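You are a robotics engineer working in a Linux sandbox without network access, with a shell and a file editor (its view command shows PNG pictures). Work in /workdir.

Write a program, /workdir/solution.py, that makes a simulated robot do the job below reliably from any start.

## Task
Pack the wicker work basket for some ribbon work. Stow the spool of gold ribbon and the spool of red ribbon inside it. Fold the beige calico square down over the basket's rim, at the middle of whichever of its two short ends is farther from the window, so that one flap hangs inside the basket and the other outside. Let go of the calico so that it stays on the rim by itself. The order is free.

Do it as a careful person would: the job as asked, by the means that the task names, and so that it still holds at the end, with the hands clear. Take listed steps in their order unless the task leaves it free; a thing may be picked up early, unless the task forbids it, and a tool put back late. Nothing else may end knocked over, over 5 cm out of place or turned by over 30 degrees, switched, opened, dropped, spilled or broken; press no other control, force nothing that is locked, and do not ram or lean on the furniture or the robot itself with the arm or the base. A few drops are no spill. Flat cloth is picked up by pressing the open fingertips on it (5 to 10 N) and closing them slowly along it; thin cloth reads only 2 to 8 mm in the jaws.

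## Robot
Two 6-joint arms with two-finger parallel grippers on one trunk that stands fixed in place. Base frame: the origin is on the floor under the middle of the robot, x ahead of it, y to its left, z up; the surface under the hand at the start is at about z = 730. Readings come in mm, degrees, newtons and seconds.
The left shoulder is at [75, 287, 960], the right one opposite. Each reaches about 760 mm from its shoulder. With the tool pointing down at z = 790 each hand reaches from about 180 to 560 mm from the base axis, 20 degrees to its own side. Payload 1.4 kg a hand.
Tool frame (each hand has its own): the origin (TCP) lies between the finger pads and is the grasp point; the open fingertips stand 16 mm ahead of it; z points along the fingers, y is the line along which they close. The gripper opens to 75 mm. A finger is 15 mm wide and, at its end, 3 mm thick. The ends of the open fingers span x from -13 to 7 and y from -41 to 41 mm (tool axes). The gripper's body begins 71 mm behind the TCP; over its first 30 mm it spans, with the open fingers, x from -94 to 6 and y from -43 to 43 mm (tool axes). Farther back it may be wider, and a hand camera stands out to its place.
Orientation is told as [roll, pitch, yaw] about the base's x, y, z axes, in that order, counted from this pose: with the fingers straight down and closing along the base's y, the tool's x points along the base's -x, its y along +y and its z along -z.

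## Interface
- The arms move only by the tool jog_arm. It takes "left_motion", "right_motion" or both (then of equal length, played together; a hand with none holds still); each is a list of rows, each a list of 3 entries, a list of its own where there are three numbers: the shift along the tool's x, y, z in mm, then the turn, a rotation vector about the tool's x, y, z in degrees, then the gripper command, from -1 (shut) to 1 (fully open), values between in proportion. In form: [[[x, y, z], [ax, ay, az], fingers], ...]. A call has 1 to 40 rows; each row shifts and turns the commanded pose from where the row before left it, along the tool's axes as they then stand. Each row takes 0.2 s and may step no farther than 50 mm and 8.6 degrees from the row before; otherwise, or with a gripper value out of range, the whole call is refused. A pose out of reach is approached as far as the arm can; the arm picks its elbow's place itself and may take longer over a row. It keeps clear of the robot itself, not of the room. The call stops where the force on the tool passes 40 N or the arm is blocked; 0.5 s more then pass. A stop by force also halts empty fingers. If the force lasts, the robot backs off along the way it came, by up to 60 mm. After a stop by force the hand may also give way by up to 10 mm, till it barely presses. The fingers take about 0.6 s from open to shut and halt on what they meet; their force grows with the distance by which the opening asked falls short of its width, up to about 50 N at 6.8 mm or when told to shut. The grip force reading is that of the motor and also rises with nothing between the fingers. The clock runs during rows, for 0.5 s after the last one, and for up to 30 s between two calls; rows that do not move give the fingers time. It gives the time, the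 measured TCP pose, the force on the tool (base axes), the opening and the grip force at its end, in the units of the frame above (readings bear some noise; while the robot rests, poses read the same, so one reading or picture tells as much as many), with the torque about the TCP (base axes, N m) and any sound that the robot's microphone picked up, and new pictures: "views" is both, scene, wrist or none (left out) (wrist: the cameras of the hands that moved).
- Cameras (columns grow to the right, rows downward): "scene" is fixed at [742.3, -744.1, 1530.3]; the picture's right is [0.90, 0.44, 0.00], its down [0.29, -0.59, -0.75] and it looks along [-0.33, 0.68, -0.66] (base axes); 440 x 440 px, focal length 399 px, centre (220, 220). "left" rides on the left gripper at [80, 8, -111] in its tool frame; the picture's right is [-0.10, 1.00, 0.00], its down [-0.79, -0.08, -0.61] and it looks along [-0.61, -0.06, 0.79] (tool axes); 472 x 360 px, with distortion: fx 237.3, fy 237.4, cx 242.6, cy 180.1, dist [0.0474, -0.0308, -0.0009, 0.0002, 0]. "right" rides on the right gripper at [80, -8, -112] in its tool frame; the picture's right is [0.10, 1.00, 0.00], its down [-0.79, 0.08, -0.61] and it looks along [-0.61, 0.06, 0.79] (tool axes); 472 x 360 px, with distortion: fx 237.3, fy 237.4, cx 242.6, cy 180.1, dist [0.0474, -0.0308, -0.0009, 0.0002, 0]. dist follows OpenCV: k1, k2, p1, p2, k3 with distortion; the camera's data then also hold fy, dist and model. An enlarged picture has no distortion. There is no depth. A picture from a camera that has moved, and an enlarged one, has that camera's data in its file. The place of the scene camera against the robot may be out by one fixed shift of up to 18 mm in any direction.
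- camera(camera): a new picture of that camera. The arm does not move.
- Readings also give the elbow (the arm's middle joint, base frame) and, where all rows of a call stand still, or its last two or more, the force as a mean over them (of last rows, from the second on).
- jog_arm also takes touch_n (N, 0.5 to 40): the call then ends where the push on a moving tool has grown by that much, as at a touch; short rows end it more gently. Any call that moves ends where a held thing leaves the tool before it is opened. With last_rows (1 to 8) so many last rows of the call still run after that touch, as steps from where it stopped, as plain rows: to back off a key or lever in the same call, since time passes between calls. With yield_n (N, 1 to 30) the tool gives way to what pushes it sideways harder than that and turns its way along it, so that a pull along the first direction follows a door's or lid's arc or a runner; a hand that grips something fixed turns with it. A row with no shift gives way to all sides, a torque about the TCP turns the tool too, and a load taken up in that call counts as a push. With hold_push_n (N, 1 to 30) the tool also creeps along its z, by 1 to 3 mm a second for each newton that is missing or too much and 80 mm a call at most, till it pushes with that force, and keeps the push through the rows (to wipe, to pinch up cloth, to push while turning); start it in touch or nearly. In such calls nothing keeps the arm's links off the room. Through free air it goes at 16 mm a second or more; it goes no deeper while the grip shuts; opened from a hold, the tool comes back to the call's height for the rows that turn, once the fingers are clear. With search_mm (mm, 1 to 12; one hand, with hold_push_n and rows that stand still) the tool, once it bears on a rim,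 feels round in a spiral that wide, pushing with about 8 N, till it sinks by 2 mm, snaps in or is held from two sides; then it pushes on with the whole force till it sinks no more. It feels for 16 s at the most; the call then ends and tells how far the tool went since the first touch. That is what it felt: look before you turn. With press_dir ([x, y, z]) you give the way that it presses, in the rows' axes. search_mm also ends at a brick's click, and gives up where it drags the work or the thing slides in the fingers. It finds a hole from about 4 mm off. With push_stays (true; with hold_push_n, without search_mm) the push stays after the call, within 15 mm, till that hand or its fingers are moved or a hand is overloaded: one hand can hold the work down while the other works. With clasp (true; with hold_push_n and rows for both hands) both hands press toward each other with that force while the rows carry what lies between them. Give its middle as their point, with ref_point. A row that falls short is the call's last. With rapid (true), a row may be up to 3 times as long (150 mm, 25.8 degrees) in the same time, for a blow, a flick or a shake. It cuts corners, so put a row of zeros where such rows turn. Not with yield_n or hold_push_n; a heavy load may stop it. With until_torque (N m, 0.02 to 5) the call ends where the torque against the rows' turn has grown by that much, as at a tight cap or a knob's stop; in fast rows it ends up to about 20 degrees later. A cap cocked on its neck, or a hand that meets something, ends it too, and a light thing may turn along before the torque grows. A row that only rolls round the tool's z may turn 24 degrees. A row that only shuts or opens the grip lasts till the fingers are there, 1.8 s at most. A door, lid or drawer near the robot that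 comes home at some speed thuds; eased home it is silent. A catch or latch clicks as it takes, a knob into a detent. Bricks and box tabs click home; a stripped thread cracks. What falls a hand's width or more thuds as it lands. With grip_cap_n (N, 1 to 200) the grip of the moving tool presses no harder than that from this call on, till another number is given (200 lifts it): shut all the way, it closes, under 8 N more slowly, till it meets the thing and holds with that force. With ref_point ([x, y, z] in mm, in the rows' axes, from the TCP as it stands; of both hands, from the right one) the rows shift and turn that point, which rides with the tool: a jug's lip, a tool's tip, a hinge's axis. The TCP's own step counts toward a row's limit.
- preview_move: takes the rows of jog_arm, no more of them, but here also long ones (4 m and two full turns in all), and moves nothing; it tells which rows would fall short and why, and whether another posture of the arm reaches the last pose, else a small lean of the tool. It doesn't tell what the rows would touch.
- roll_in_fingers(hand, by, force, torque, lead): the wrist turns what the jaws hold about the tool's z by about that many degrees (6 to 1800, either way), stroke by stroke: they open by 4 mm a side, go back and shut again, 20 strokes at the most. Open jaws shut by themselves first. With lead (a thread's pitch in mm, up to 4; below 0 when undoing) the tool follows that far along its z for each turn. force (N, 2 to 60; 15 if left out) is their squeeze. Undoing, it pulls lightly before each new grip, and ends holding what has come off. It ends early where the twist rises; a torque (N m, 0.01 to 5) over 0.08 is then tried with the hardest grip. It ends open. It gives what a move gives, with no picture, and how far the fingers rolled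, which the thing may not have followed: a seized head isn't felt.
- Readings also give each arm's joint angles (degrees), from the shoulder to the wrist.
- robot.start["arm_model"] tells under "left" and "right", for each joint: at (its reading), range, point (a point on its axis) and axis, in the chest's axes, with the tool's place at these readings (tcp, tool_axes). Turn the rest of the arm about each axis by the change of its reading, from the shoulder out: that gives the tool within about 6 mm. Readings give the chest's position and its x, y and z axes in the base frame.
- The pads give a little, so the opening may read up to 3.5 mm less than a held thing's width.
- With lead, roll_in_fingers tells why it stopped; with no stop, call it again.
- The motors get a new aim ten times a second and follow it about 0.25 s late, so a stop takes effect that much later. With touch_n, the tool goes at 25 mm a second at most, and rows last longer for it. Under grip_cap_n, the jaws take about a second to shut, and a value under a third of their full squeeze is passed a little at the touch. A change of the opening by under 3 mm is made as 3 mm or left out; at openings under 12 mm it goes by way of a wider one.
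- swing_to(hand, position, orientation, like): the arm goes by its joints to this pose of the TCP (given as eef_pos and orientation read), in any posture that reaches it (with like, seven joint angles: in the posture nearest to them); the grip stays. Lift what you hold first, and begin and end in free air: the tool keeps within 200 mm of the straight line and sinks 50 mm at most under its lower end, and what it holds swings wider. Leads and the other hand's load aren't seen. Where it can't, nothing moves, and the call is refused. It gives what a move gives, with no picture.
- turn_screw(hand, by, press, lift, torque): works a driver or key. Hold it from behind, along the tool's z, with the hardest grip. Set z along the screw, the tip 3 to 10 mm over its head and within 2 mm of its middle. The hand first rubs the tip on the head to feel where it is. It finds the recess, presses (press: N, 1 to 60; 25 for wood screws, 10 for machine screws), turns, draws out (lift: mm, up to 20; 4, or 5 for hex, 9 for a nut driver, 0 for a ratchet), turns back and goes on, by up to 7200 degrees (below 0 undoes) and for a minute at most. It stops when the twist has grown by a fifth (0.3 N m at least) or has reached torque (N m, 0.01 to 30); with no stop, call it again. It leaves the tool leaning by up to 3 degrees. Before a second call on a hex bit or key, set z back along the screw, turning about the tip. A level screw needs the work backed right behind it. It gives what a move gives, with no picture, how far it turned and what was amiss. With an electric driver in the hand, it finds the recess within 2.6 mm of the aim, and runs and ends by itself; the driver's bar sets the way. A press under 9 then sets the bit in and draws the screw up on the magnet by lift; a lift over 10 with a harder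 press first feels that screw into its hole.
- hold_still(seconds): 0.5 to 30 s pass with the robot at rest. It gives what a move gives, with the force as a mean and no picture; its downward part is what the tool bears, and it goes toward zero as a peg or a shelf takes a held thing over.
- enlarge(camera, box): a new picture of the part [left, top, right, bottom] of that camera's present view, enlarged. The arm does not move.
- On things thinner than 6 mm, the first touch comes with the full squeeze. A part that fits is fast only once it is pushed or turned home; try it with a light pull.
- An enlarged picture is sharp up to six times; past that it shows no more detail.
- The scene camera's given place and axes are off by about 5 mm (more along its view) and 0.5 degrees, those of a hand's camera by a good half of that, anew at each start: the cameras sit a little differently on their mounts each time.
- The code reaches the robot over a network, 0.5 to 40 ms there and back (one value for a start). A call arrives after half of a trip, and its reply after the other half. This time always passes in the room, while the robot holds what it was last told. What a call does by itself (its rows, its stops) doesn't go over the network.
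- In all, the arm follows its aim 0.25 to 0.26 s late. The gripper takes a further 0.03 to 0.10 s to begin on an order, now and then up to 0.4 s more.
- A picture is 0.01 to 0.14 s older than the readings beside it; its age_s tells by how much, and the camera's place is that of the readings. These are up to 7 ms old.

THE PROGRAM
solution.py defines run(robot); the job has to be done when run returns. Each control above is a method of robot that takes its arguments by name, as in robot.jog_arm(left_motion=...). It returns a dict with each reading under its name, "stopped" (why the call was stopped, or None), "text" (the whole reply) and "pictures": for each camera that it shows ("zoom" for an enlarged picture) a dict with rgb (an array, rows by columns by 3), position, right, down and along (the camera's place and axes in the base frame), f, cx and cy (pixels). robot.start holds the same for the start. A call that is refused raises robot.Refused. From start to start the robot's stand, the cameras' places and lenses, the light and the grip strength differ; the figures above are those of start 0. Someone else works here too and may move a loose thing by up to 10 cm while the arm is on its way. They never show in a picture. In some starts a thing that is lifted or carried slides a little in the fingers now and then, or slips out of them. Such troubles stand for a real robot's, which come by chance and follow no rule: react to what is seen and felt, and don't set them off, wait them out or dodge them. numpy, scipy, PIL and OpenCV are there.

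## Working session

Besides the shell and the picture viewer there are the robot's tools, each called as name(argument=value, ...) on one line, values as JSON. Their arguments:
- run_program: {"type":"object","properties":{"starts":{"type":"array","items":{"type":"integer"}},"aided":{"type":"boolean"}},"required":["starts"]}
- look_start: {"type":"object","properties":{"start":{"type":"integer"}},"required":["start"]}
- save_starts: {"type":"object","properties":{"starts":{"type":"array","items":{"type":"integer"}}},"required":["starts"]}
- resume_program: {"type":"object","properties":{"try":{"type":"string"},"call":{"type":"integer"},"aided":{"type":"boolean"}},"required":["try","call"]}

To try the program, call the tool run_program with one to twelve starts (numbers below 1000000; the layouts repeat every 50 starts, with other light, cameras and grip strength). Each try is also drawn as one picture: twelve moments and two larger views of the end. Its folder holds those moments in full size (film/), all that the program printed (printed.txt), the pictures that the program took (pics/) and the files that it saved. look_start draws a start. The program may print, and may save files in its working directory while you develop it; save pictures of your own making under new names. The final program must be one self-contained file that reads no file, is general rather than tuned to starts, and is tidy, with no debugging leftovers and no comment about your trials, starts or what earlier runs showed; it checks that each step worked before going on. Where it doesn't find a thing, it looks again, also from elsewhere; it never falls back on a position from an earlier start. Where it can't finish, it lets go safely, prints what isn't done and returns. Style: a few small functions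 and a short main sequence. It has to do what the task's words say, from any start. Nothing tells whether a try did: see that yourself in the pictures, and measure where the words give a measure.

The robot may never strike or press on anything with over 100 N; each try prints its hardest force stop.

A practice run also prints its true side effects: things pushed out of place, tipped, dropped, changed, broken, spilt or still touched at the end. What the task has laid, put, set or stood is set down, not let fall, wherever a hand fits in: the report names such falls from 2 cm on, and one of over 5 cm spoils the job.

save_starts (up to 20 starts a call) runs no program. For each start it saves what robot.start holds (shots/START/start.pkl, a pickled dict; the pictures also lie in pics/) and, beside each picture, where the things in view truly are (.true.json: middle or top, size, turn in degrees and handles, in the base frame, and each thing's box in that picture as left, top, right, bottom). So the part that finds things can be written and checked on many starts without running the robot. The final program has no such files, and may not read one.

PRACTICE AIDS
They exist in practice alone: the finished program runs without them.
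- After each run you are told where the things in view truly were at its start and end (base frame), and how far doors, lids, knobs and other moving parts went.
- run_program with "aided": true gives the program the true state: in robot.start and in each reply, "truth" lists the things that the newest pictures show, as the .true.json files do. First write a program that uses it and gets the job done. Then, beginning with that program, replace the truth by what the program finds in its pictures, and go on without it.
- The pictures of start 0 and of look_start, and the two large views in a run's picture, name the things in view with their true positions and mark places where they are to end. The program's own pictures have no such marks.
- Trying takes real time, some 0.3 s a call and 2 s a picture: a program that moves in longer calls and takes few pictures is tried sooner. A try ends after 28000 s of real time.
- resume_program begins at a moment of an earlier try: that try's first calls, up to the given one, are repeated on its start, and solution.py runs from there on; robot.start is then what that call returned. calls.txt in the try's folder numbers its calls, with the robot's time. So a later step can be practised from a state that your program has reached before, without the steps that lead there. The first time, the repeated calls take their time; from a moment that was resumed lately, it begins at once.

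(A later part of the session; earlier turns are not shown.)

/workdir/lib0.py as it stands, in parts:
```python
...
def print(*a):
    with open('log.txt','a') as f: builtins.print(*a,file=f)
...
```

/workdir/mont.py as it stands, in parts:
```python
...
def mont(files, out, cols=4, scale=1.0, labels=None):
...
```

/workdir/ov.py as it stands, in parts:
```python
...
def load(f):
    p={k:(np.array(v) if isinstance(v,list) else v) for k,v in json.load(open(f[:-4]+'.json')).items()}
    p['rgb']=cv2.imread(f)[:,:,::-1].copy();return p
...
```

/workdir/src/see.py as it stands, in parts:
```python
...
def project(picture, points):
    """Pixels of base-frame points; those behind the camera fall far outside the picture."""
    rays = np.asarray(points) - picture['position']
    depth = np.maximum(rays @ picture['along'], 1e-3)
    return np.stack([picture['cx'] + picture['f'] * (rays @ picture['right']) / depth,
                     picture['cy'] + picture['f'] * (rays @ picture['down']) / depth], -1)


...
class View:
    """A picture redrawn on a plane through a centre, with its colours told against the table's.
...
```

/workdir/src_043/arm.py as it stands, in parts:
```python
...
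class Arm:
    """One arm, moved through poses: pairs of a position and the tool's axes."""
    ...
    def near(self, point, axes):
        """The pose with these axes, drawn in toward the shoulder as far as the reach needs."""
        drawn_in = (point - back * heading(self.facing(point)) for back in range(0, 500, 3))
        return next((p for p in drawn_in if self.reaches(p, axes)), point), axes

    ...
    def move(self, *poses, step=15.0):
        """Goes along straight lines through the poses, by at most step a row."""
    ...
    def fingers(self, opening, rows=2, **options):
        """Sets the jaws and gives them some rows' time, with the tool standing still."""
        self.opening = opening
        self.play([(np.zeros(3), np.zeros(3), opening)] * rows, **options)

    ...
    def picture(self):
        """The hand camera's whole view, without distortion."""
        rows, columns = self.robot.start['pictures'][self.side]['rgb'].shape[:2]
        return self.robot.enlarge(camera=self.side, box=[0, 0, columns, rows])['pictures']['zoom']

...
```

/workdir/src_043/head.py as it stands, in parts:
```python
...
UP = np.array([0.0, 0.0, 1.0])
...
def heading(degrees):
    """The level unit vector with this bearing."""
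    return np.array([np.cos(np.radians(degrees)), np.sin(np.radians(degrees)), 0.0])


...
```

```bash
cd /workdir && sed -n '150,400p' runs/044_start60/log.txt | cut -c1-210; python3 - <<'E'
import glob,pickle,numpy as np
last=None
for f in sorted(glob.glob('runs/044_start60/p*.pkl')):
    d=pickle.load(open(f,'rb'))
    t={o['name']:o for o in d.get('truth',[])}
    s=''
    for n in t:
        if 'hook' in n or 'red' in n: s+=f" {n}:{np.round(t[n].get('centre',t[n].get('top'))).tolist()} y{t[n].get('yaw')}"
    if s!=last and s: print(f[-8:],d['time'],s)
    last=s
E
```

```text
101    pic 41 scene scene<search<find_basket<stow_spool<attempt
      = basket_in [] [0.76, [476.1, 122.6, 820.0], (476, 122, 'yaw', -3.6)]
      = place_for_packing ['red'] (476, 122, 'yaw', -3.6)
102 move<travel<sight_spool<pick_spool r t 159.0 n 17 [565.7, -68.3, 905.0] [0.3, -37.9, 24.7] F [-9.3, -5.6, -1.1] w 74.9 0.1 q [24, 41, 0, 71, 29, 89, 0]  
103 move<sight_spool<pick_spool<g r t 160.4 n 4 [595.8, -52.6, 855.7] [0.3, -37.2, 24.8] F [-7.5, -3.7, -0.1] w 74.9 0.1 q [24, 53, 0, 60, 28, 89, 0]  
104    pic 42 right picture<sight_spool<pick_spool<g<stow_spool
      = spool_in ['red'] [0.874, [642.0, -26.0, 765.0], [0.0, 0.0, 1.0]]
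      = flange_in [] [0.701, [637.8, -30.3, 802.4]]
105 move<sight_spool<pick_spool<g r t 161.4 n 1 [598.2, -47.9, 858.3] [-0.5, -38.4, 24.9] F [-4.0, -3.1, 0.2] w 74.9 0.0 q [25, 53, 0, 60, 27, 90, 0]  
106    pic 43 right picture<sight_spool<pick_spool<g<stow_spool
      = spool_in ['red'] [0.878, [643.8, -26.3, 765.0], [0.0, 0.0, 1.0]]
      = flange_in [] [0.719, [638.0, -30.1, 802.4]]
107 move<arrive<pick_spool<g r t 163.8 n 8 [599.4, -46.6, 800.9] [0.1, -44.6, 24.7] F [-0.5, -0.1, 2.8] w 74.9 0.0 q [25, 53, 0, 76, 5, 90, 0]  
108 move<arrive<pick_spool<g r t 164.8 n 2 [598.4, -48.0, 793.1] [-0.2, -44.1, 25.2] F [-0.9, 1.0, 2.8] w 74.9 0.1 q [25, 54, 0, 76, 4, 90, 0]  
109    pic 44 right picture<pick_spool<g<stow_spool<attempt
      = ribbon_in ['red'] [0.91, -4.0]
110 move<arrive<pick_spool<g r t 166.6 n 6 [636.1, -30.9, 790.5] [-0.1, -44.1, 25.1] F [-8.6, -3.7, 1.8] w 74.9 0.0 q [25, 65, 0, 56, 14, 90, 0]  
111 fingers<pick_spool<g<stow_spool r t 168.7 n 5 [636.6, -31.0, 790.1] [-0.1, -43.8, 25.1] F [-1.3, -0.5, 1.2] w 66.9 13.5 q [25, 65, 0, 55, 15, 90, 0]  
112 move<pick_spool<g<stow_spool r t 171.1 n 9 [622.1, -38.6, 862.8] [0.0, -42.5, 25.1] F [-9.8, -4.1, -1.7] w 49.3 0.0 q [24, 56, 0, 55, 25, 89, 0] stopped in row 7 (right hand): the held thing left the tool; 
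TROUBLE stopped in row 7 (right hand): the held thing left the tool; the commanded pose is now the measured one
113 fingers<withdraw<attempt r t 172.3 n 2 [621.8, -38.1, 863.0] [0.0, -42.5, 25.1] F [-0.7, -0.5, -0.3] w 74.9 0.0 q [25, 56, 0, 55, 25, 90, 0]  
114 move<park<withdraw<attempt r t 173.6 n 4 [604.7, -46.0, 918.0] [0.0, -41.4, 25.2] F [-3.5, -1.7, -3.4] w 74.9 0.1 q [25, 50, 0, 54, 34, 89, 0]  
115 move<travel<park<withdraw r t 177.6 n 17 [190.8, -544.1, 999.3] [0.8, -0.9, -20.4] F [-1.8, 3.2, -2.8] w 74.9 0.0 q [-57, 8, 0, 90, 80, 88, -36]  
116    pic 45 scene scene<search<find_spool<stow_spool<attempt
      = spool_in ['red'] [0.867, [626.0, -10.1, 765.0], [0.0, 0.0, 1.0]]
117    pic 46 scene scene<search<find_spool<stow_spool<attempt
      = spool_in ['red'] [0.843, [626.0, -10.1, 765.0], [0.0, 0.0, 1.0]]
118    pic 47 scene scene<search<find_basket<stow_spool<attempt
      = basket_in [] [0.682, [474.2, 122.1, 820.0], (474, 122, 'yaw', -4.4)]
119    pic 48 scene scene<search<find_basket<stow_spool<attempt
      = basket_in [] [0.747, [476.0, 122.6, 820.0], (475, 122, 'yaw', -3.5)]
      = place_for_packing ['red'] (467, 148, 'yaw', -0.8)
120 move<travel<slide_basket<bring_basket l t 182.4 n 12 [483.1, 220.7, 936.5] [-0.9, -4.9, -3.3] F [-13.0, 3.5, -6.1] w 48.3 0.0 q [9, 43, 0, 53, 77, 89, 6]  
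121 move<arrive<slide_basket<bring_basket l t 184.0 n 5 [460.7, 222.7, 870.5] [0.6, 4.3, -3.5] F [-7.6, 1.8, 0.7] w 48.3 0.1 q [10, 48, 0, 60, 74, 90, 6]  
122 move<arrive<slide_basket<bring_basket l t 185.3 n 4 [484.0, 218.9, 859.7] [0.1, 0.1, -3.5] F [6.6, -1.1, 0.5] w 48.3 0.1 q [10, 50, 0, 58, 70, 90, 6]  
123    pic 49 scene scene<bare_share<_bs2<check_basket<slide_basket
      = bare 0.001
124 move<arrive<slide_basket<bring_basket l t 187.1 n 6 [485.8, 218.4, 812.1] [0.1, -0.4, -3.5] F [0.2, -0.7, 1.0] w 48.3 0.1 q [10, 53, 0, 65, 60, 90, 6]  
125 move<arrive<slide_basket<bring_basket l t 187.9 n 1 [482.3, 219.1, 804.8] [0.1, 0.6, -3.5] F [-4.7, 1.0, 1.0] w 48.3 0.0 q [10, 54, 0, 65, 60, 90, 6]  
126 move<arrive<slide_basket<bring_basket l t 188.6 n 1 [483.2, 218.7, 804.6] [0.1, 0.4, -3.5] F [-4.1, 0.5, -1.2] w 48.3 0.2 q [10, 54, 0, 65, 60, 90, 6]  
127 move<arrive<slide_basket<bring_basket l t 189.4 n 1 [483.9, 218.4, 806.1] [0.0, 0.3, -3.5] F [2.5, 0.1, -0.1] w 48.3 0.1 q [10, 54, 0, 65, 60, 90, 6]  
128 fingers<slide_basket<bring_basket<stow_spool l t 192.5 n 3 [483.3, 212.9, 806.0] [-1.5, 0.3, -3.1] F [0.0, 0.1, -0.7] w 11.5 16.9 q [10, 54, 0, 65, 60, 88, 7]  
129 move<arrive<slide_basket<bring_basket l t 194.3 n 6 [474.6, 228.6, 814.5] [-3.2, -0.4, -1.0] F [3.5, -2.6, 1.4] w 8.6 27.5 q [7, 49, 0, 72, 57, 86, 6]  
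130 move<arrive<slide_basket<bring_basket l t 195.2 n 2 [472.6, 232.2, 810.8] [-3.3, -0.5, -0.6] F [6.9, -2.4, 2.5] w 9.0 29.4 q [7, 49, 0, 73, 56, 86, 6]  
131 move<arrive<slide_basket<bring_basket l t 196.2 n 2 [471.6, 235.4, 810.4] [-2.0, -0.3, -0.4] F [1.7, -2.5, 2.4] w 9.6 32.2 q [7, 49, 0, 73, 56, 88, 7]  
132 move<slide_basket<bring_basket<stow_spool l t 196.9 n 1 [474.4, 233.1, 813.9] [-0.8, -0.1, -0.9] F [-7.6, -0.1, 5.0] w 9.6 31.8 q [8, 49, 0, 71, 58, 89, 7]  
133 fingers<slide_basket<bring_basket<stow_spool l t 198.1 n 2 [474.6, 252.9, 805.9] [6.1, 0.1, -0.9] F [-3.6, 0.7, 1.5] w 48.6 0.7 q [8, 51, 0, 71, 58, 96, 7]  
134 move<slide_basket<bring_basket<stow_spool l t 199.6 n 5 [473.4, 249.2, 865.4] [7.4, 1.3, -0.9] F [-2.8, 1.0, -2.3] w 48.6 0.0 q [9, 49, 0, 61, 71, 97, 8]  
135 move<park<slide_basket<bring_basket l t 200.9 n 4 [482.1, 248.0, 923.4] [6.8, -3.3, -0.9] F [-0.8, 0.0, -4.8] w 48.6 0.1 q [9, 45, 0, 54, 78, 97, 8]  
136 move<travel<park<slide_basket l t 203.9 n 12 [219.6, 541.2, 1027.8] [5.2, -0.2, 17.9] F [1.0, 1.4, -1.0] w 74.9 0.0 q [-49, 9, 0, 83, 84, 94, -31]  ['left hand out of reach, approached as far as the arm can
137    pic 50 scene scene<search<find_basket<slide_basket<bring_basket
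      = basket_in [] [0.731, [468.6, 160.1, 820.0], (468, 160, 'yaw', -1.9)]
138    pic 51 scene scene<search<find_basket<slide_basket<bring_basket
      = basket_in [] [0.776, [469.6, 158.9, 820.0], (469, 158, 'yaw', -2.5)]
      = place_for_packing ['red'] (469, 158, 'yaw', -2.5)
139 move<travel<sight_spool<pick_spool r t 209.3 n 17 [550.6, -51.5, 907.6] [0.3, -38.1, 27.4] F [-8.5, -4.3, -0.9] w 74.9 0.1 q [26, 39, 0, 73, 29, 89, 0]  
140 move<sight_spool<pick_spool<g r t 210.9 n 5 [582.2, -32.0, 858.4] [-0.2, -37.5, 27.5] F [-6.3, -3.7, -1.0] w 74.9 0.0 q [27, 51, 0, 62, 28, 90, 0]  
141    pic 52 right picture<sight_spool<pick_spool<g<stow_spool
      = spool_in ['red'] [0.874, [630.0, -6.1, 765.0], [0.0, 0.0, 1.0]]
      = flange_in [] [0.707, [623.9, -9.9, 802.5]]
142 move<sight_spool<pick_spool<g r t 211.8 n 1 [585.4, -30.0, 862.0] [0.2, -38.2, 26.8] F [-5.2, -3.6, -0.6] w 74.9 0.1 q [27, 52, 0, 61, 27, 90, 0]  
143    pic 53 right picture<sight_spool<pick_spool<g<stow_spool
      = spool_in ['red'] [0.875, [629.9, -5.9, 765.0], [0.0, 0.0, 1.0]]
      = flange_in [] [0.716, [623.9, -9.4, 802.3]]
144 move<arrive<pick_spool<g r t 214.2 n 8 [588.6, -27.3, 797.6] [0.2, -42.6, 26.8] F [1.0, 0.2, 2.4] w 74.9 0.1 q [27, 55, 0, 73, 8, 90, 0]  
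145 move<arrive<pick_spool<g r t 214.9 n 1 [585.2, -28.8, 791.5] [0.1, -42.1, 27.1] F [1.2, 0.2, 1.3] w 74.9 0.1 q [27, 55, 0, 75, 7, 90, 0]  
146    pic 54 right picture<pick_spool<g<stow_spool<attempt
      = ribbon_in ['red'] [0.914, -2.0]
147 move<arrive<pick_spool<g r t 216.7 n 6 [620.1, -11.0, 790.0] [0.1, -42.3, 27.1] F [-10.4, -5.2, 1.0] w 74.9 0.1 q [27, 65, 0, 55, 17, 90, 0]  
148 move<arrive<pick_spool<g r t 217.5 n 1 [622.3, -9.8, 792.8] [0.0, -42.1, 27.3] F [-7.1, -5.1, 0.5] w 74.9 0.1 q [27, 65, 0, 53, 18, 90, 0]  
149 fingers<pick_spool<g<stow_spool r t 219.6 n 5 [622.9, -9.8, 793.1] [-0.2, -41.8, 27.6] F [2.2, 1.5, 1.3] w 66.9 13.6 q [27, 66, 0, 52, 19, 90, 0]  
150 move<pick_spool<g<stow_spool r t 222.0 n 9 [593.8, -25.6, 889.9] [-0.2, -39.2, 27.6] F [-2.0, -0.1, -3.5] w 66.9 14.4 q [27, 52, 0, 54, 33, 90, 0]  
      = pick_spool ['red'] [('right', 27, 42, 0, True), [-2.1, 0.7, 2.3]]
151    pic 55 scene scene<bare_share<_bs2<check_basket<place_spool
      = bare 0.0
152 move<arrive<place_spool<stow_spool r t 225.6 n 15 [403.0, 139.3, 934.8] [-1.8, -34.6, 67.2] F [-6.2, -7.2, -2.6] w 66.9 13.8 q [50, 45, 0, 56, 44, 82, -13]  
153 move<arrive<place_spool<stow_spool r t 226.7 n 3 [400.2, 137.6, 920.7] [-0.1, -33.0, 67.1] F [3.3, 5.7, 0.7] w 66.9 14.4 q [50, 46, 0, 56, 45, 81, -13]  
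154    pic 56 scene scene<bare_share<_bs2<check_basket<place_spool
      = bare 0.0
155 move<arrive<place_spool<stow_spool r t 228.9 n 8 [400.6, 142.8, 831.2] [0.1, -32.9, 67.1] F [-0.1, 1.2, 0.5] w 66.9 14.1 q [50, 51, 0, 68, 28, 81, -13]  
156 move<arrive<place_spool<stow_spool r t 230.5 n 5 [401.9, 144.8, 807.1] [-0.1, -33.3, 67.2] F [-0.9, -1.1, 2.4] w 66.9 13.9 q [50, 53, 0, 70, 24, 81, -13]  
157 move<arrive<place_spool<stow_spool r t 231.2 n 1 [405.0, 147.3, 806.6] [-0.5, -34.5, 67.3] F [2.3, 2.8, 1.8] w 66.9 14.4 q [50, 53, 0, 70, 22, 81, -13]  
158 move<arrive<place_spool<stow_spool r t 232.0 n 1 [404.3, 146.2, 806.1] [-0.2, -34.3, 67.0] F [-5.4, -5.6, 3.3] w 66.9 14.2 q [50, 53, 0, 71, 22, 81, -13]  
159 move<arrive<place_spool<stow_spool r t 232.7 n 1 [403.2, 144.3, 805.2] [-0.3, -33.7, 67.1] F [-2.3, -1.9, 3.3] w 66.9 14.5 q [50, 53, 0, 71, 23, 81, -13]  
160 fingers<place_spool<stow_spool<attempt r t 234.1 n 3 [397.0, 136.4, 798.8] [0.5, -31.6, 66.6] F [-0.8, -0.1, 1.1] w 74.9 0.0 q [50, 53, 0, 71, 24, 81, -13]  
161 move<place_spool<stow_spool<attempt r t 236.8 n 11 [385.8, 105.9, 880.1] [0.5, -31.3, 66.3] F [4.0, 5.3, -0.1] w 74.9 0.0 q [49, 40, 0, 75, 34, 80, -14]  
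162    pic 57 right picture<place_spool<stow_spool<attempt
      = flange_in [] [0.761, [401.0, 142.3, 815.0]]
163 move<park<place_spool<stow_spool r t 238.1 n 3 [383.3, 102.2, 923.6] [0.8, -30.5, 66.1] F [-1.7, -0.8, -2.1] w 74.9 0.1 q [49, 38, 0, 68, 44, 80, -14]  
164 move<travel<park<place_spool r t 242.5 n 19 [192.9, -546.7, 1000.9] [1.0, -1.0, -20.1] F [-1.9, 2.1, -2.1] w 74.9 0.2 q [-57, 9, 0, 89, 80, 88, -37]  
165    pic 58 scene scene<search<find_basket<return_basket<attempt
      = basket_in [] [0.676, [467.7, 160.2, 820.0], (467, 160, 'yaw', -2.0)]
166    pic 59 scene scene<search<find_basket<return_basket<attempt
      = basket_in [] [0.716, [469.7, 158.8, 820.0], (469, 158, 'yaw', -2.3)]
167 move<travel<slide_basket<return_basket l t 246.2 n 14 [307.5, 145.9, 959.5] [13.6, -3.5, -91.9] F [-1.3, 1.2, 1.3] w 64.0 0.0 q [42, -1, 0, 111, 57, 96, -50]  
168 move<arrive<slide_basket<return_basket l t 248.2 n 7 [323.4, 163.7, 862.7] [14.6, 0.0, -92.7] F [-2.7, 2.7, 0.1] w 64.0 0.0 q [39, 6, 0, 127, 34, 98, -54]  
169    pic 60 scene scene<bare_share<_bs2<check_basket<slide_basket
      = bare 0.001
170 move<arrive<slide_basket<return_basket l t 250.0 n 6 [324.9, 165.2, 809.0] [15.2, 0.1, -92.6] F [-1.2, -0.6, 1.7] w 64.0 0.0 q [39, 14, 0, 133, 20, 99, -54]  
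171 fingers<slide_basket<return_basket<attempt l t 253.9 n 3 [323.8, 166.5, 807.8] [15.2, 0.2, -92.2] F [1.6, -1.8, 0.3] w 9.9 27.3 q [38, 14, 0, 133, 19, 99, -54]  
172 move<arrive<slide_basket<return_basket l t 260.5 n 30 [557.2, 108.5, 812.4] [14.7, 1.1, -91.1] F [-4.3, 1.3, 1.1] w 9.9 27.7 q [27, 59, 0, 54, 52, 97, -64]  
173 move<slide_basket<return_basket<attempt l t 261.2 n 1 [555.6, 108.3, 813.1] [16.4, 0.3, -91.0] F [9.7, -5.1, 1.7] w 9.9 27.1 q [27, 57, 0, 59, 48, 97, -64]  
174 fingers<slide_basket<return_basket<attempt l t 262.6 n 2 [548.2, 111.3, 806.2] [15.0, 0.5, -91.2] F [-2.7, 1.3, -0.3] w 64.0 0.0 q [27, 57, 0, 61, 48, 97, -64]  
175 move<slide_basket<return_basket<attempt l t 264.1 n 5 [529.9, 114.9, 863.0] [13.8, 1.0, -91.3] F [2.3, -1.1, -1.5] w 64.0 0.1 q [28, 50, 0, 61, 56, 97, -63]  
176 move<park<slide_basket<return_basket l t 265.4 n 4 [522.9, 117.3, 933.0] [14.3, 0.7, -91.4] F [-1.8, 1.5, -3.2] w 64.0 0.1 q [28, 46, 0, 51, 69, 97, -63]  
177 move<travel<park<slide_basket l t 269.4 n 17 [186.9, 542.4, 1001.7] [0.1, -0.4, 19.6] F [-2.2, -4.3, -2.4] w 74.9 0.2 q [-56, 7, 0, 91, 80, 89, -37]  
178    pic 61 scene scene<search<find_basket<slide_basket<return_basket
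      = basket_in [] [0.67, [698.9, 96.3, 820.0], (698, 96, 'yaw', -4.0)]
179    pic 62 scene scene<search<find_basket<slide_basket<return_basket
      = basket_in [] [0.711, [700.6, 96.0, 820.0], (700, 96, 'yaw', -3.9)]
180    pic 63 scene scene<search<find_basket<hang_calico<attempt
      = basket_in [] [0.687, [699.6, 96.1, 820.0], (699, 96, 'yaw', -3.6)]
181    pic 64 scene scene<search<find_basket<hang_calico<attempt
      = basket_in [] [0.712, [700.0, 95.9, 820.0], (699, 95, 'yaw', -3.6)]
182    pic 65 scene scene<calico_hangs<g<hang_calico<attempt
183 move<travel<calico_hangs<g l t 273.5 n 14 [474.6, 117.0, 925.3] [-0.6, -12.4, -3.1] F [-10.3, 4.5, -3.2] w 74.9 0.0 q [23, 40, 0, 60, 66, 93, 19]  
184    pic 66 left picture<calico_hangs<g<hang_calico<attempt
      = flap_in [] 86.0
185 move<travel<park<calico_hangs l t 276.9 n 14 [192.9, 545.8, 998.6] [0.1, 0.0, 20.0] F [3.1, 3.1, 1.2] w 74.9 0.0 q [-56, 9, 0, 90, 80, 90, -36]  
      = calico_hangs [] True
186    pic 67 scene scene<search<find_basket<centre_calico<attempt
      = basket_in [] [0.685, [699.7, 95.9, 820.0], (699, 95, 'yaw', -3.7)]
187    pic 68 scene scene<search<find_basket<centre_calico<attempt
      = basket_in [] [0.712, [700.8, 95.9, 820.0], (700, 95, 'yaw', -3.7)]
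188 move<travel<centre_calico<attempt l t 281.1 n 15 [509.0, 113.5, 939.9] [0.2, -19.2, -3.9] F [-0.8, 1.9, -1.7] w 0.0 11.3 q [23, 43, 0, 54, 64, 96, 18]  
189    pic 69 left picture<centre_calico<attempt
      = calico_offset_in [] 5.769
190 move<travel<park<centre_calico l t 284.7 n 15 [193.5, 543.5, 997.0] [-0.3, -0.9, 20.1] F [-1.3, -4.1, -3.0] w 74.9 0.0 q [-56, 8, 0, 91, 79, 89, -36]  
191    pic 70 scene scene<search<find_basket<return_basket<attempt
      = basket_in [] [0.685, [698.7, 96.1, 820.0], (698, 96, 'yaw', -3.6)]
192    pic 71 scene scene<search<find_basket<return_basket<attempt
      = basket_in [] [0.711, [700.9, 96.0, 820.0], (700, 95, 'yaw', -3.8)]Traceback (most recent call last):
  File "<stdin>", line 9, in <module>
KeyError: 'time'
```

View /workdir/runs/044_start60/film.png

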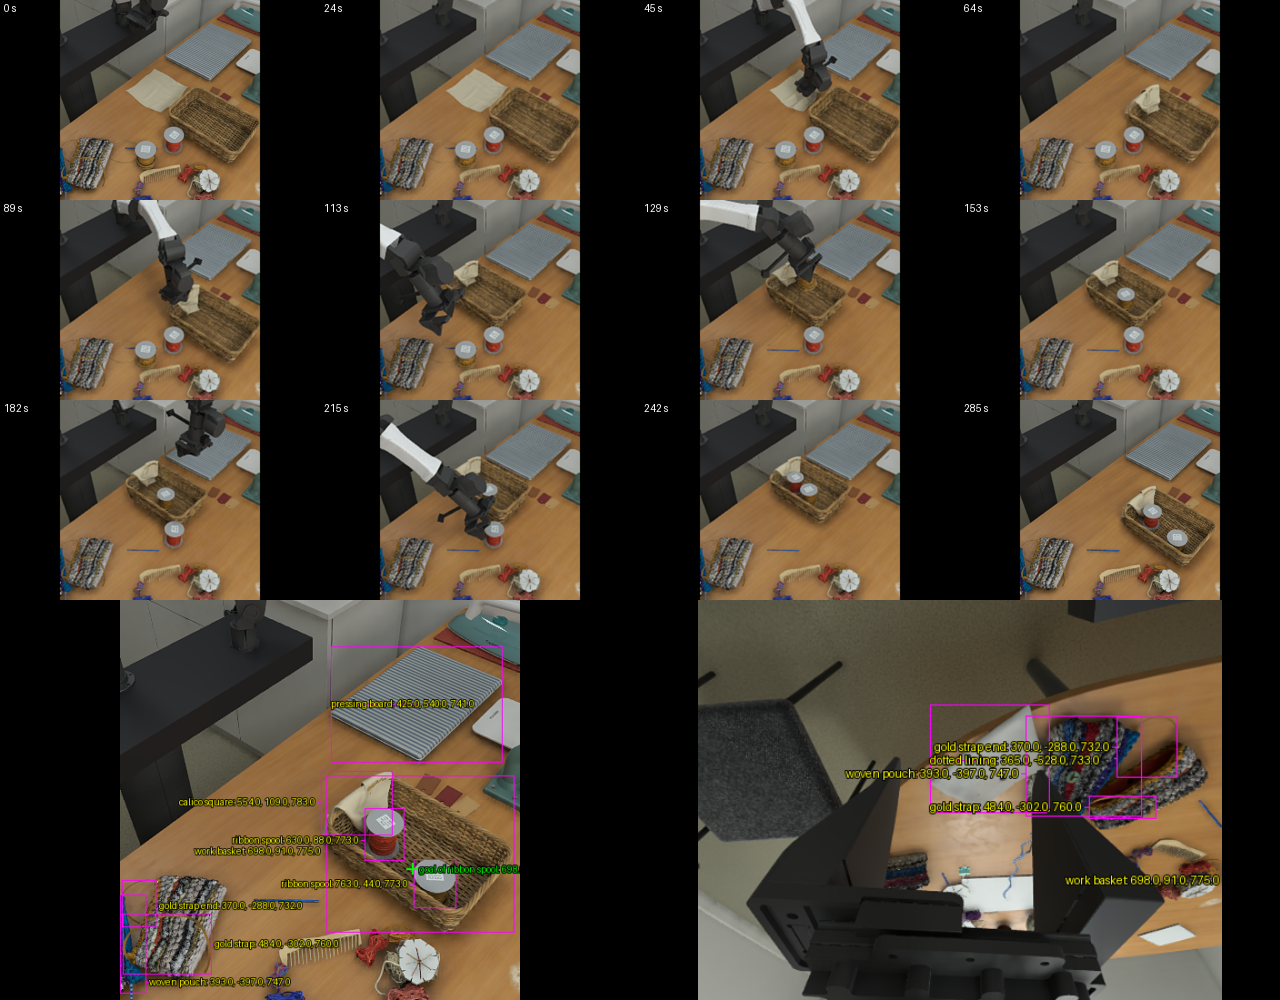

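```bash
cd /workdir && cat mont.py; python3 - <<'E'
import glob,pickle,numpy as np,cv2
exec(open('src/head.py').read()+open('src/arm.py').read()+open('src/see.py').read())
from mont import mont
last=None
for f in sorted(glob.glob('runs/044_start60/p*.pkl')):
    d=pickle.load(open(f,'rb'))
    t={o['name']:o for o in d.get('truth',[])}
    s=''
    for n in t:
        if 'hook' in n: s+=f" {n}:{np.round(t[n].get('centre',t[n].get('top'))).tolist()} y{t[n].get('yaw')} {t[n].get('size')}"
    if s!=last and s: print(f[-8:],s)
    last=s or last
ims=[];L=[]
for k in (1,4,7,25,32,34,38,42):
    d=pickle.load(open(f'runs/044_start60/p{k:03d}.pkl','rb'))
    v=View(d['pic'],[570,-130,732],130,scale=0.8,axes=([0,-1,0],[-1,0,0]))
    rgb=cv2.remap(d['pic']['rgb'],np.float32(project(d['pic'],v.points)),None,cv2.INTER_LINEAR)[:,:,::-1]
    ims.append(np.uint8(255*np.clip(rgb/np.percentile(rgb,99),0,1)));L.append(str(k))
mont(ims,'view/a.png',4,1,L)
E
```

```text
import sys, cv2, numpy as np
def mont(files, out, cols=4, scale=1.0, labels=None):
    ims=[cv2.imread(f) if isinstance(f,str) else f for f in files]
    h=max(i.shape[0] for i in ims); w=max(i.shape[1] for i in ims)
    rows=(len(ims)+cols-1)//cols
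    M=np.zeros((rows*h,cols*w,3),np.uint8)
    for k,i in enumerate(ims):
        i=i.copy()
        if labels: cv2.putText(i,str(labels[k]),(4,16),0,0.55,(0,255,255),2)
        M[k//cols*h:k//cols*h+i.shape[0],k%cols*w:k%cols*w+i.shape[1]]=i
    if scale!=1: M=cv2.resize(M,None,fx=scale,fy=scale,interpolation=cv2.INTER_AREA if scale<1 else cv2.INTER_CUBIC)
    cv2.imwrite(out,M)
if __name__=='__main__':
    mont(sys.argv[4:],sys.argv[1],int(sys.argv[2]),float(sys.argv[3]),labels=[f.split('/')[-1][:-4] for f in sys.argv[4:]])
p004.pkl  crochet hook:[560.0, -116.0, 732.0] y-90.0 [75.0, 92.0, 5.0]
p035.pkl  crochet hook:[571.0, -118.0, 732.0] y-172.0 [75.0, 92.0, 5.0]
```

View /workdir/view/a.png

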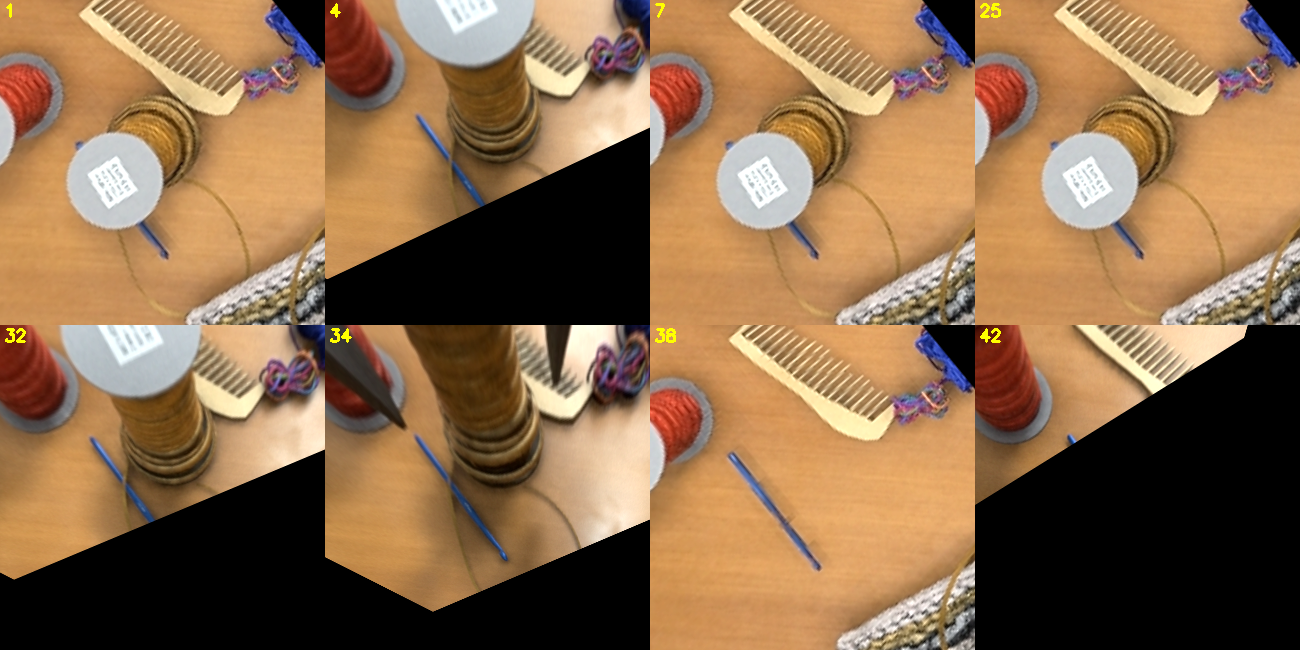

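```bash
cd /workdir && cat > hook.py <<'E'
import sys,glob,pickle,numpy as np,re
for run in sorted(sum([glob.glob(a) for a in sys.argv[1:]],[])):
    H=[];G=[]
    for f in sorted(glob.glob(run+'/p*.pkl')):
        d=pickle.load(open(f,'rb'))
        for o in d.get('truth') or []:
            if 'hook' in o['name']:
                h=(int(o['centre'][0]),int(o['centre'][1]),int(o['centre'][2]),int(o['yaw']))
                if not H or H[-1][1]!=h: H.append((f[-7:-4],h))
    print(run[5:],H)
E
python3 hook.py 'runs/029*' 'runs/032*' 'runs/033*' 'runs/034*' 'runs/037*' 'runs/044*' | cut -c1-220
```

```text
029_start29 [('004', (510, -66, 732, -90))]
029_start37 [('004', (460, -66, 732, -90))]
029_start38 [('004', (560, -116, 732, -90))]
029_start39 [('004', (510, -66, 732, -90))]
029_start40 [('004', (510, -166, 732, -90))]
029_start41 [('004', (460, -66, 732, -90))]
029_start42 [('004', (560, -116, 732, -90))]
029_start43 [('004', (510, -66, 732, -90))]
032_start50 [('004', (560, -166, 732, -90))]
032_start51 [('004', (510, -116, 732, -90))]
032_start52 [('004', (510, -166, 732, -90))]
032_start53 [('004', (460, -66, 732, -90))]
032_start54 [('004', (560, -116, 732, -90))]
032_start55 [('004', (510, -66, 732, -90))]
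033_start50 [('004', (560, -166, 732, -90))]
033_start54 [('004', (560, -116, 732, -90))]
033_start56 [('004', (560, -166, 732, -90))]
033_start57 [('004', (510, -116, 732, -90))]
034_start58 [('004', (510, -166, 732, -90))]
034_start59 [('004', (460, -66, 732, -90))]
034_start60 [('004', (560, -116, 732, -90))]
034_start61 [('004', (510, -66, 732, -90))]
034_start62 [('004', (560, -166, 732, -90))]
034_start63 [('004', (510, -116, 732, -90))]
034_start64 [('004', (510, -166, 732, -90))]
034_start65 [('004', (460, -66, 732, -90))]
034_start66 [('004', (560, -116, 732, -90))]
034_start67 [('004', (510, -66, 732, -90))]
037_start50 [('004', (560, -166, 732, -90))]
037_start60 [('004', (560, -116, 732, -90))]
037_start62 [('004', (560, -166, 732, -90))]
037_start63 [('004', (510, -116, 732, -90))]
037_start65 [('004', (460, -66, 732, -90))]
037_start67 [('004', (510, -66, 732, -90))]
044_start60 [('004', (560, -116, 732, -90)), ('035', (571, -118, 732, -172))]
044_start63 [('004', (510, -116, 732, -90))]
044_start65 [('004', (460, -66, 732, -90))]
044_start67 [('004', (510, -66, 732, -90))]
044_start68 [('004', (560, -166, 732, -90))]
044_start69 [('004', (510, -116, 732, -90))]
044_start70 [('004', (510, -166, 732, -90))]
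044_start71 [('004', (460, -66, 732, -90))]
```

```bash
cd /workdir && sed -n '76,84p' runs/044_start60/calls.txt | cut -c1-250; cat mk.py; cat xb3.sh; cat > src/exp_hook.py <<'E'

def run(robot):
    arm=Arm(robot,'right');arm.opening=0
    p,ax=arm.pos,arm.axes
    def tell(k):
        r=robot.enlarge(camera='scene',box=[40,250,220,430])
        import pickle;pickle.dump(dict(pic=r['pictures']['zoom'],truth=r.get('truth'),tag=str(k),cam='scene'),open(f'p{k:03d}.pkl','wb'))
        print(k,arm.pos,arm.width,[(o['name'],np.round(o['centre']).tolist(),o['yaw']) for o in r.get('truth',[]) if 'hook' in o['name'] or 'spool' in o['name']])
    tell(0)
    for k,(back,up) in enumerate(((0,12),(0,25),(4,50),(8,75),(12,100),(15,122))):
        arm.move(arm.near(p-back*heading(16)+up*UP,ax));tell(k+1)
E
cat src/head.py src/arm.py src/see.py src/exp_hook.py > solution.py
```

```text
76 119.0 s jog_arm
77 119.0 s enlarge
78 120.8 s jog_arm
79 122.9 s jog_arm
80 125.3 s jog_arm
81 125.3 s enlarge
82 128.7 s jog_arm
83 129.6 s jog_arm
84 135.8 s jog_arm
import sys,pickle,os
ids={}
for d in os.listdir('shots'):
    s=pickle.load(open(f'shots/{d}/start.pkl','rb'));ids[tuple(float(v) for v in s['left_eef_pos'])]=int(d)
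src=''.join(open(f).read() for f in sys.argv[1:])
src+=f"\nIDS={ids!r}\ndef start_id(robot): return IDS.get(tuple(robot.start['left_eef_pos']))\n"
open('solution.py','w').write(src)
cd /workdir && echo "$1" > /tmp/v.py && python3 mk.py src/head.py src/arm.py src/see.py src/job.py src/exp_f3.py /tmp/v.py src/dev.py
```

resume_program(try="044_start60", call=79, aided=true)

```text
start 60: the program ran to its end; ended at 129 s after 13 calls; force stops 0; side effects: hook blue was pushed out of place; spool gold is still touched; picture: runs/045_start60/film.png
truly, at the start (base frame, mm): ribbon spool middle [606.0, -143.0, 765.0], turned 32.0 degrees; work basket middle [705.0, 110.0, 775.0], turned 0.0 degrees; ribbon spool middle [640.0, -35.0, 765.0], turned -90.0 degrees; calico square middle [410.0, 151.0, 731.0], its own corners [[304.0, 251.0, 731.0], [306.0, 57.0, 732.0], [503.0, 58.0, 733.0], [501.0, 251.0, 732.0]], 100% lying open; woven pouch middle [393.0, -397.0, 747.0]; dotted lining middle [365.0, -528.0, 733.0], its own corners [[267.0, -462.0, 733.0], [368.0, -640.0, 734.0], [453.0, -571.0, 736.0], [373.0, -439.0, 746.0]], 100% lying open; gold strap end middle [370.0, -288.0, 732.0]; gold strap middle [484.0, -302.0, 760.0]; woven pouch middle [465.0, -276.0, 748.0]; flowered ribbon end middle [551.0, -468.0, 734.0]; leather tag middle [605.0, 294.0, 731.0], turned -82.0 degrees; flowered ribbon middle [614.0, -483.0, 734.0]
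truly, at the end (base frame, mm): ribbon spool middle [592.0, -146.0, 887.0], turned 32.0 degrees; work basket middle [479.0, 113.0, 775.0], turned -3.0 degrees; ribbon spool middle [640.0, -35.0, 765.0], turned -90.0 degrees; calico square middle [338.0, 142.0, 784.0], its own corners [[337.0, 228.0, 742.0], [306.0, 99.0, 732.0], [334.0, 149.0, 798.0], [374.0, 185.0, 738.0]], 22% lying open; gold ribbon middle [540.0, -165.0, 760.0]; crochet hook middle [572.0, -119.0, 732.0], turned -173.0 degrees; weaving comb middle [676.0, -148.0, 732.0], turned -90.0 degrees; rainbow yarn hank middle [657.0, -233.0, 737.0], turned -90.0 degrees; yarn strand middle [696.0, -239.0, 732.0]; royal blue yarn hank middle [693.0, -258.0, 738.0], turned -90.0 degrees; woven pouch middle [465.0, -276.0, 748.0]; rust-red yarn hank middle [745.0, -100.0, 739.0]; gold strap middle [484.0, -302.0, 760.0]; yarn strand middle [684.0, -288.0, 736.0]; short silver tinsel hank middle [725.0, -247.0, 735.0], turned -90.0 degrees; long silver tinsel hank middle [701.0, -289.0, 735.0], turned -90.0 degrees
0 [ 601.3 -140.4  789.2] 67.2 [('ribbon spool', [605.0, -142.0, 765.0], 32.0), ('ribbon spool', [640.0, -35.0, 765.0], -90.0), ('crochet hook', [573.0, -120.0, 732.0], -173.0)]
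1 [ 598.8 -140.4  790.1] 67.2 [('ribbon spool', [603.0, -143.0, 765.0], 32.0), ('ribbon spool', [640.0, -35.0, 765.0], -90.0), ('crochet hook', [573.0, -119.0, 732.0], -173.0)]
2 [ 595.2 -142.2  801.8] 67.2 [('ribbon spool', [599.0, -144.0, 776.0], 32.0), ('ribbon spool', [640.0, -35.0, 765.0], -90.0), ('crochet hook', [572.0, -119.0, 732.0], -173.0)]
3 [ 599.1 -141.5  843.1] 67.2 [('ribbon spool', [603.0, -142.0, 818.0], 32.0), ('ribbon spool', [640.0, -35.0, 765.0], -90.0), ('crochet hook', [572.0, -119.0, 732.0], -173.0)]
4 [ 592.2 -142.9  865.2] 67.2 [('ribbon spool', [597.0, -144.0, 840.0], 32.0), ('ribbon spool', [640.0, -35.0, 765.0], -90.0), ('crochet hook', [572.0, -119.0, 732.0], -173.0)]
5 [ 588.2 -144.8  887.1] 67.2 [('ribbon spool', [592.0, -146.0, 861.0], 32.0), ('ribbon spool', [640.0, -35.0, 765.0], -90.0), ('crochet hook', [572.0, -119.0, 732.0], -173.0)]
6 [ 587.4 -144.3  911.4] 67.2 [('ribbon spool', [592.0, -146.0, 887.0], 32.0), ('ribbon spool', [640.0, -35.0, 765.0], -90.0), ('crochet hook', [572.0, -119.0, 732.0], -173.0)]
```

```bash
cd /workdir && cat > src/exp_hook.py <<'E'

def run(robot):
    arm=Arm(robot,'right')
    p,ax=arm.pos,arm.axes
    def tell(k):
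        r=robot.enlarge(camera='scene',box=[90,290,170,370])
        import pickle;pickle.dump(dict(pic=r['pictures']['zoom'],truth=r.get('truth'),tag=str(k),cam='scene'),open(f'p{k:03d}.pkl','wb'))
        pickle.dump(dict(pic=arm.picture()),open(f'h{k:03d}.pkl','wb'))
        print(k,arm.pos,arm.width,[(o['name'],np.round(o['centre'],1).tolist(),o['yaw']) for o in r.get('truth',[]) if 'hook' in o['name'] or 'spool' in o['name'] or 'gold rib' in o['name']])
    tell(0)
    arm.fingers(0, 5, grip_cap_n=16);tell(1)
E
cat src/head.py src/arm.py src/see.py src/exp_hook.py > solution.py
```

```text
(no output)
```

resume_program(try="044_start60", call=78, aided=true)

```text
start 60: the program crashed; ended at 121 s after 1 calls; force stops 0; side effects: none; picture: runs/046_start60/film.png
truly, at the start (base frame, mm): ribbon spool middle [606.0, -143.0, 765.0], turned 32.0 degrees; work basket middle [705.0, 110.0, 775.0], turned 0.0 degrees; ribbon spool middle [640.0, -35.0, 765.0], turned -90.0 degrees; calico square middle [410.0, 151.0, 731.0], its own corners [[304.0, 251.0, 731.0], [306.0, 57.0, 732.0], [503.0, 58.0, 733.0], [501.0, 251.0, 732.0]], 100% lying open; woven pouch middle [393.0, -397.0, 747.0]; dotted lining middle [365.0, -528.0, 733.0], its own corners [[267.0, -462.0, 733.0], [368.0, -640.0, 734.0], [453.0, -571.0, 736.0], [373.0, -439.0, 746.0]], 100% lying open; gold strap end middle [370.0, -288.0, 732.0]; gold strap middle [484.0, -302.0, 760.0]; woven pouch middle [465.0, -276.0, 748.0]; flowered ribbon end middle [551.0, -468.0, 734.0]; leather tag middle [605.0, 294.0, 731.0], turned -82.0 degrees; flowered ribbon middle [614.0, -483.0, 734.0]
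truly, at the end (base frame, mm): ribbon spool middle [606.0, -143.0, 765.0], turned 32.0 degrees; work basket middle [479.0, 113.0, 775.0], turned -3.0 degrees; ribbon spool middle [640.0, -35.0, 765.0], turned -90.0 degrees; calico square middle [338.0, 142.0, 784.0], its own corners [[337.0, 228.0, 742.0], [306.0, 99.0, 732.0], [334.0, 149.0, 798.0], [374.0, 185.0, 738.0]], 22% lying open; crochet hook middle [560.0, -116.0, 732.0], turned -90.0 degrees; weaving comb middle [676.0, -148.0, 732.0], turned -90.0 degrees; gold ribbon middle [527.0, -158.0, 731.0]; rainbow yarn hank middle [657.0, -233.0, 737.0], turned -90.0 degrees; yarn strand middle [696.0, -239.0, 732.0]; royal blue yarn hank middle [693.0, -258.0, 738.0], turned -90.0 degrees; rust-red yarn hank middle [745.0, -100.0, 739.0]; short silver tinsel hank middle [725.0, -247.0, 735.0], turned -90.0 degrees; yarn strand middle [684.0, -288.0, 736.0]; long silver tinsel hank middle [701.0, -289.0, 735.0], turned -90.0 degrees; woven pouch middle [465.0, -276.0, 748.0]; plum-purple yarn hank middle [729.0, -275.0, 739.0], turned -90.0 degrees
Traceback (most recent call last):
  File "solution.py", line 492, in run
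    tell(0)
    ~~~~^^^
  File "solution.py", line 490, in tell
    pickle.dump(dict(pic=arm.picture()),open(f'h{k:03d}.pkl','wb'))
                         ~~~~~~~~~~~^^
  File "solution.py", line 183, in picture
    rows, columns = self.robot.start['pictures'][self.side]['rgb'].shape[:2]
                    ~~~~~~~~~~~~~~~~~~~~~~~~~~~~^^^^^^^^^^^
KeyError: 'right'
```

```bash
cd /workdir && cat > src/exp_hook.py <<'E'

def run(robot):
    arm=Arm(robot,'right')
    p,ax=arm.pos,arm.axes
    def tell(k):
        r=robot.enlarge(camera='scene',box=[140,290,230,380])
        import pickle;pickle.dump(dict(pic=r['pictures']['zoom'],truth=r.get('truth'),tag=str(k),cam='scene'),open(f'p{k:03d}.pkl','wb'))
        pickle.dump(dict(pic=robot.enlarge(camera='right',box=[130,150,360,330])['pictures']['zoom']),open(f'h{k:03d}.pkl','wb'))
        print(k,arm.pos,arm.width,[(o['name'],np.round(o['centre'],1).tolist(),o.get('yaw')) for o in r.get('truth',[]) if 'hook' in o['name'] or 'spool' in o['name'] or 'gold rib' in o['name']])
    tell(0)
    arm.fingers(0, 5, grip_cap_n=16);tell(1)
E
cat src/head.py src/arm.py src/see.py src/exp_hook.py > solution.py
```

```text
(no output)
```

resume_program(try="044_start60", call=78, aided=true)

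```text
start 60: the program ran to its end; ended at 123 s after 5 calls; force stops 0; side effects: spool gold is still touched; picture: runs/047_start60/film.png
truly, at the start (base frame, mm): ribbon spool middle [606.0, -143.0, 765.0], turned 32.0 degrees; work basket middle [705.0, 110.0, 775.0], turned 0.0 degrees; ribbon spool middle [640.0, -35.0, 765.0], turned -90.0 degrees; calico square middle [410.0, 151.0, 731.0], its own corners [[304.0, 251.0, 731.0], [306.0, 57.0, 732.0], [503.0, 58.0, 733.0], [501.0, 251.0, 732.0]], 100% lying open; woven pouch middle [393.0, -397.0, 747.0]; dotted lining middle [365.0, -528.0, 733.0], its own corners [[267.0, -462.0, 733.0], [368.0, -640.0, 734.0], [453.0, -571.0, 736.0], [373.0, -439.0, 746.0]], 100% lying open; gold strap end middle [370.0, -288.0, 732.0]; gold strap middle [484.0, -302.0, 760.0]; woven pouch middle [465.0, -276.0, 748.0]; flowered ribbon end middle [551.0, -468.0, 734.0]; leather tag middle [605.0, 294.0, 731.0], turned -82.0 degrees; flowered ribbon middle [614.0, -483.0, 734.0]
truly, at the end (base frame, mm): ribbon spool middle [606.0, -142.0, 765.0], turned 32.0 degrees; work basket middle [479.0, 113.0, 775.0], turned -3.0 degrees; ribbon spool middle [640.0, -35.0, 765.0], turned -90.0 degrees; calico square middle [338.0, 142.0, 784.0], its own corners [[337.0, 228.0, 742.0], [306.0, 99.0, 732.0], [334.0, 149.0, 798.0], [374.0, 185.0, 738.0]], 22% lying open; crochet hook middle [560.0, -116.0, 732.0], turned -90.0 degrees; weaving comb middle [676.0, -148.0, 732.0], turned -90.0 degrees; gold ribbon middle [526.0, -159.0, 731.0]; rainbow yarn hank middle [657.0, -233.0, 737.0], turned -90.0 degrees; yarn strand middle [696.0, -239.0, 732.0]; royal blue yarn hank middle [693.0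, -258.0, 738.0], turned -90.0 degrees; rust-red yarn hank middle [745.0, -100.0, 739.0]; short silver tinsel hank middle [725.0, -247.0, 735.0], turned -90.0 degrees; yarn strand middle [684.0, -288.0, 736.0]; long silver tinsel hank middle [701.0, -289.0, 735.0], turned -90.0 degrees; woven pouch middle [465.0, -276.0, 748.0]; plum-purple yarn hank middle [729.0, -275.0, 739.0], turned -90.0 degrees
0 [ 601.1 -139.9  789.2] 74.9 [('ribbon spool', [606.0, -143.0, 765.0], 32.0), ('ribbon spool', [640.0, -35.0, 765.0], -90.0), ('crochet hook', [560.0, -116.0, 732.0], -90.0), ('gold ribbon', [527.0, -158.0, 731.0], None)]
1 [ 601.6 -140.1  789. ] 67.2 [('ribbon spool', [606.0, -142.0, 765.0], 32.0), ('ribbon spool', [640.0, -35.0, 765.0], -90.0), ('crochet hook', [560.0, -116.0, 732.0], -90.0), ('gold ribbon', [526.0, -159.0, 731.0], None)]
```

```bash
cd /workdir && python3 - <<'E'
import pickle,cv2,numpy as np
from mont import mont
ims=[];L=[]
for n in ('p000','p001','h000','h001'):
    im=pickle.load(open(f'runs/047_start60/{n}.pkl','rb'))['pic']['rgb'][:,:,::-1]
    ims.append(cv2.resize(np.uint8(255*np.clip(im/np.percentile(im,99),0,1)),(500,440)));L.append(n)
mont(ims,'view/a.png',2,1,L)
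E
```

```text
(no output)
```

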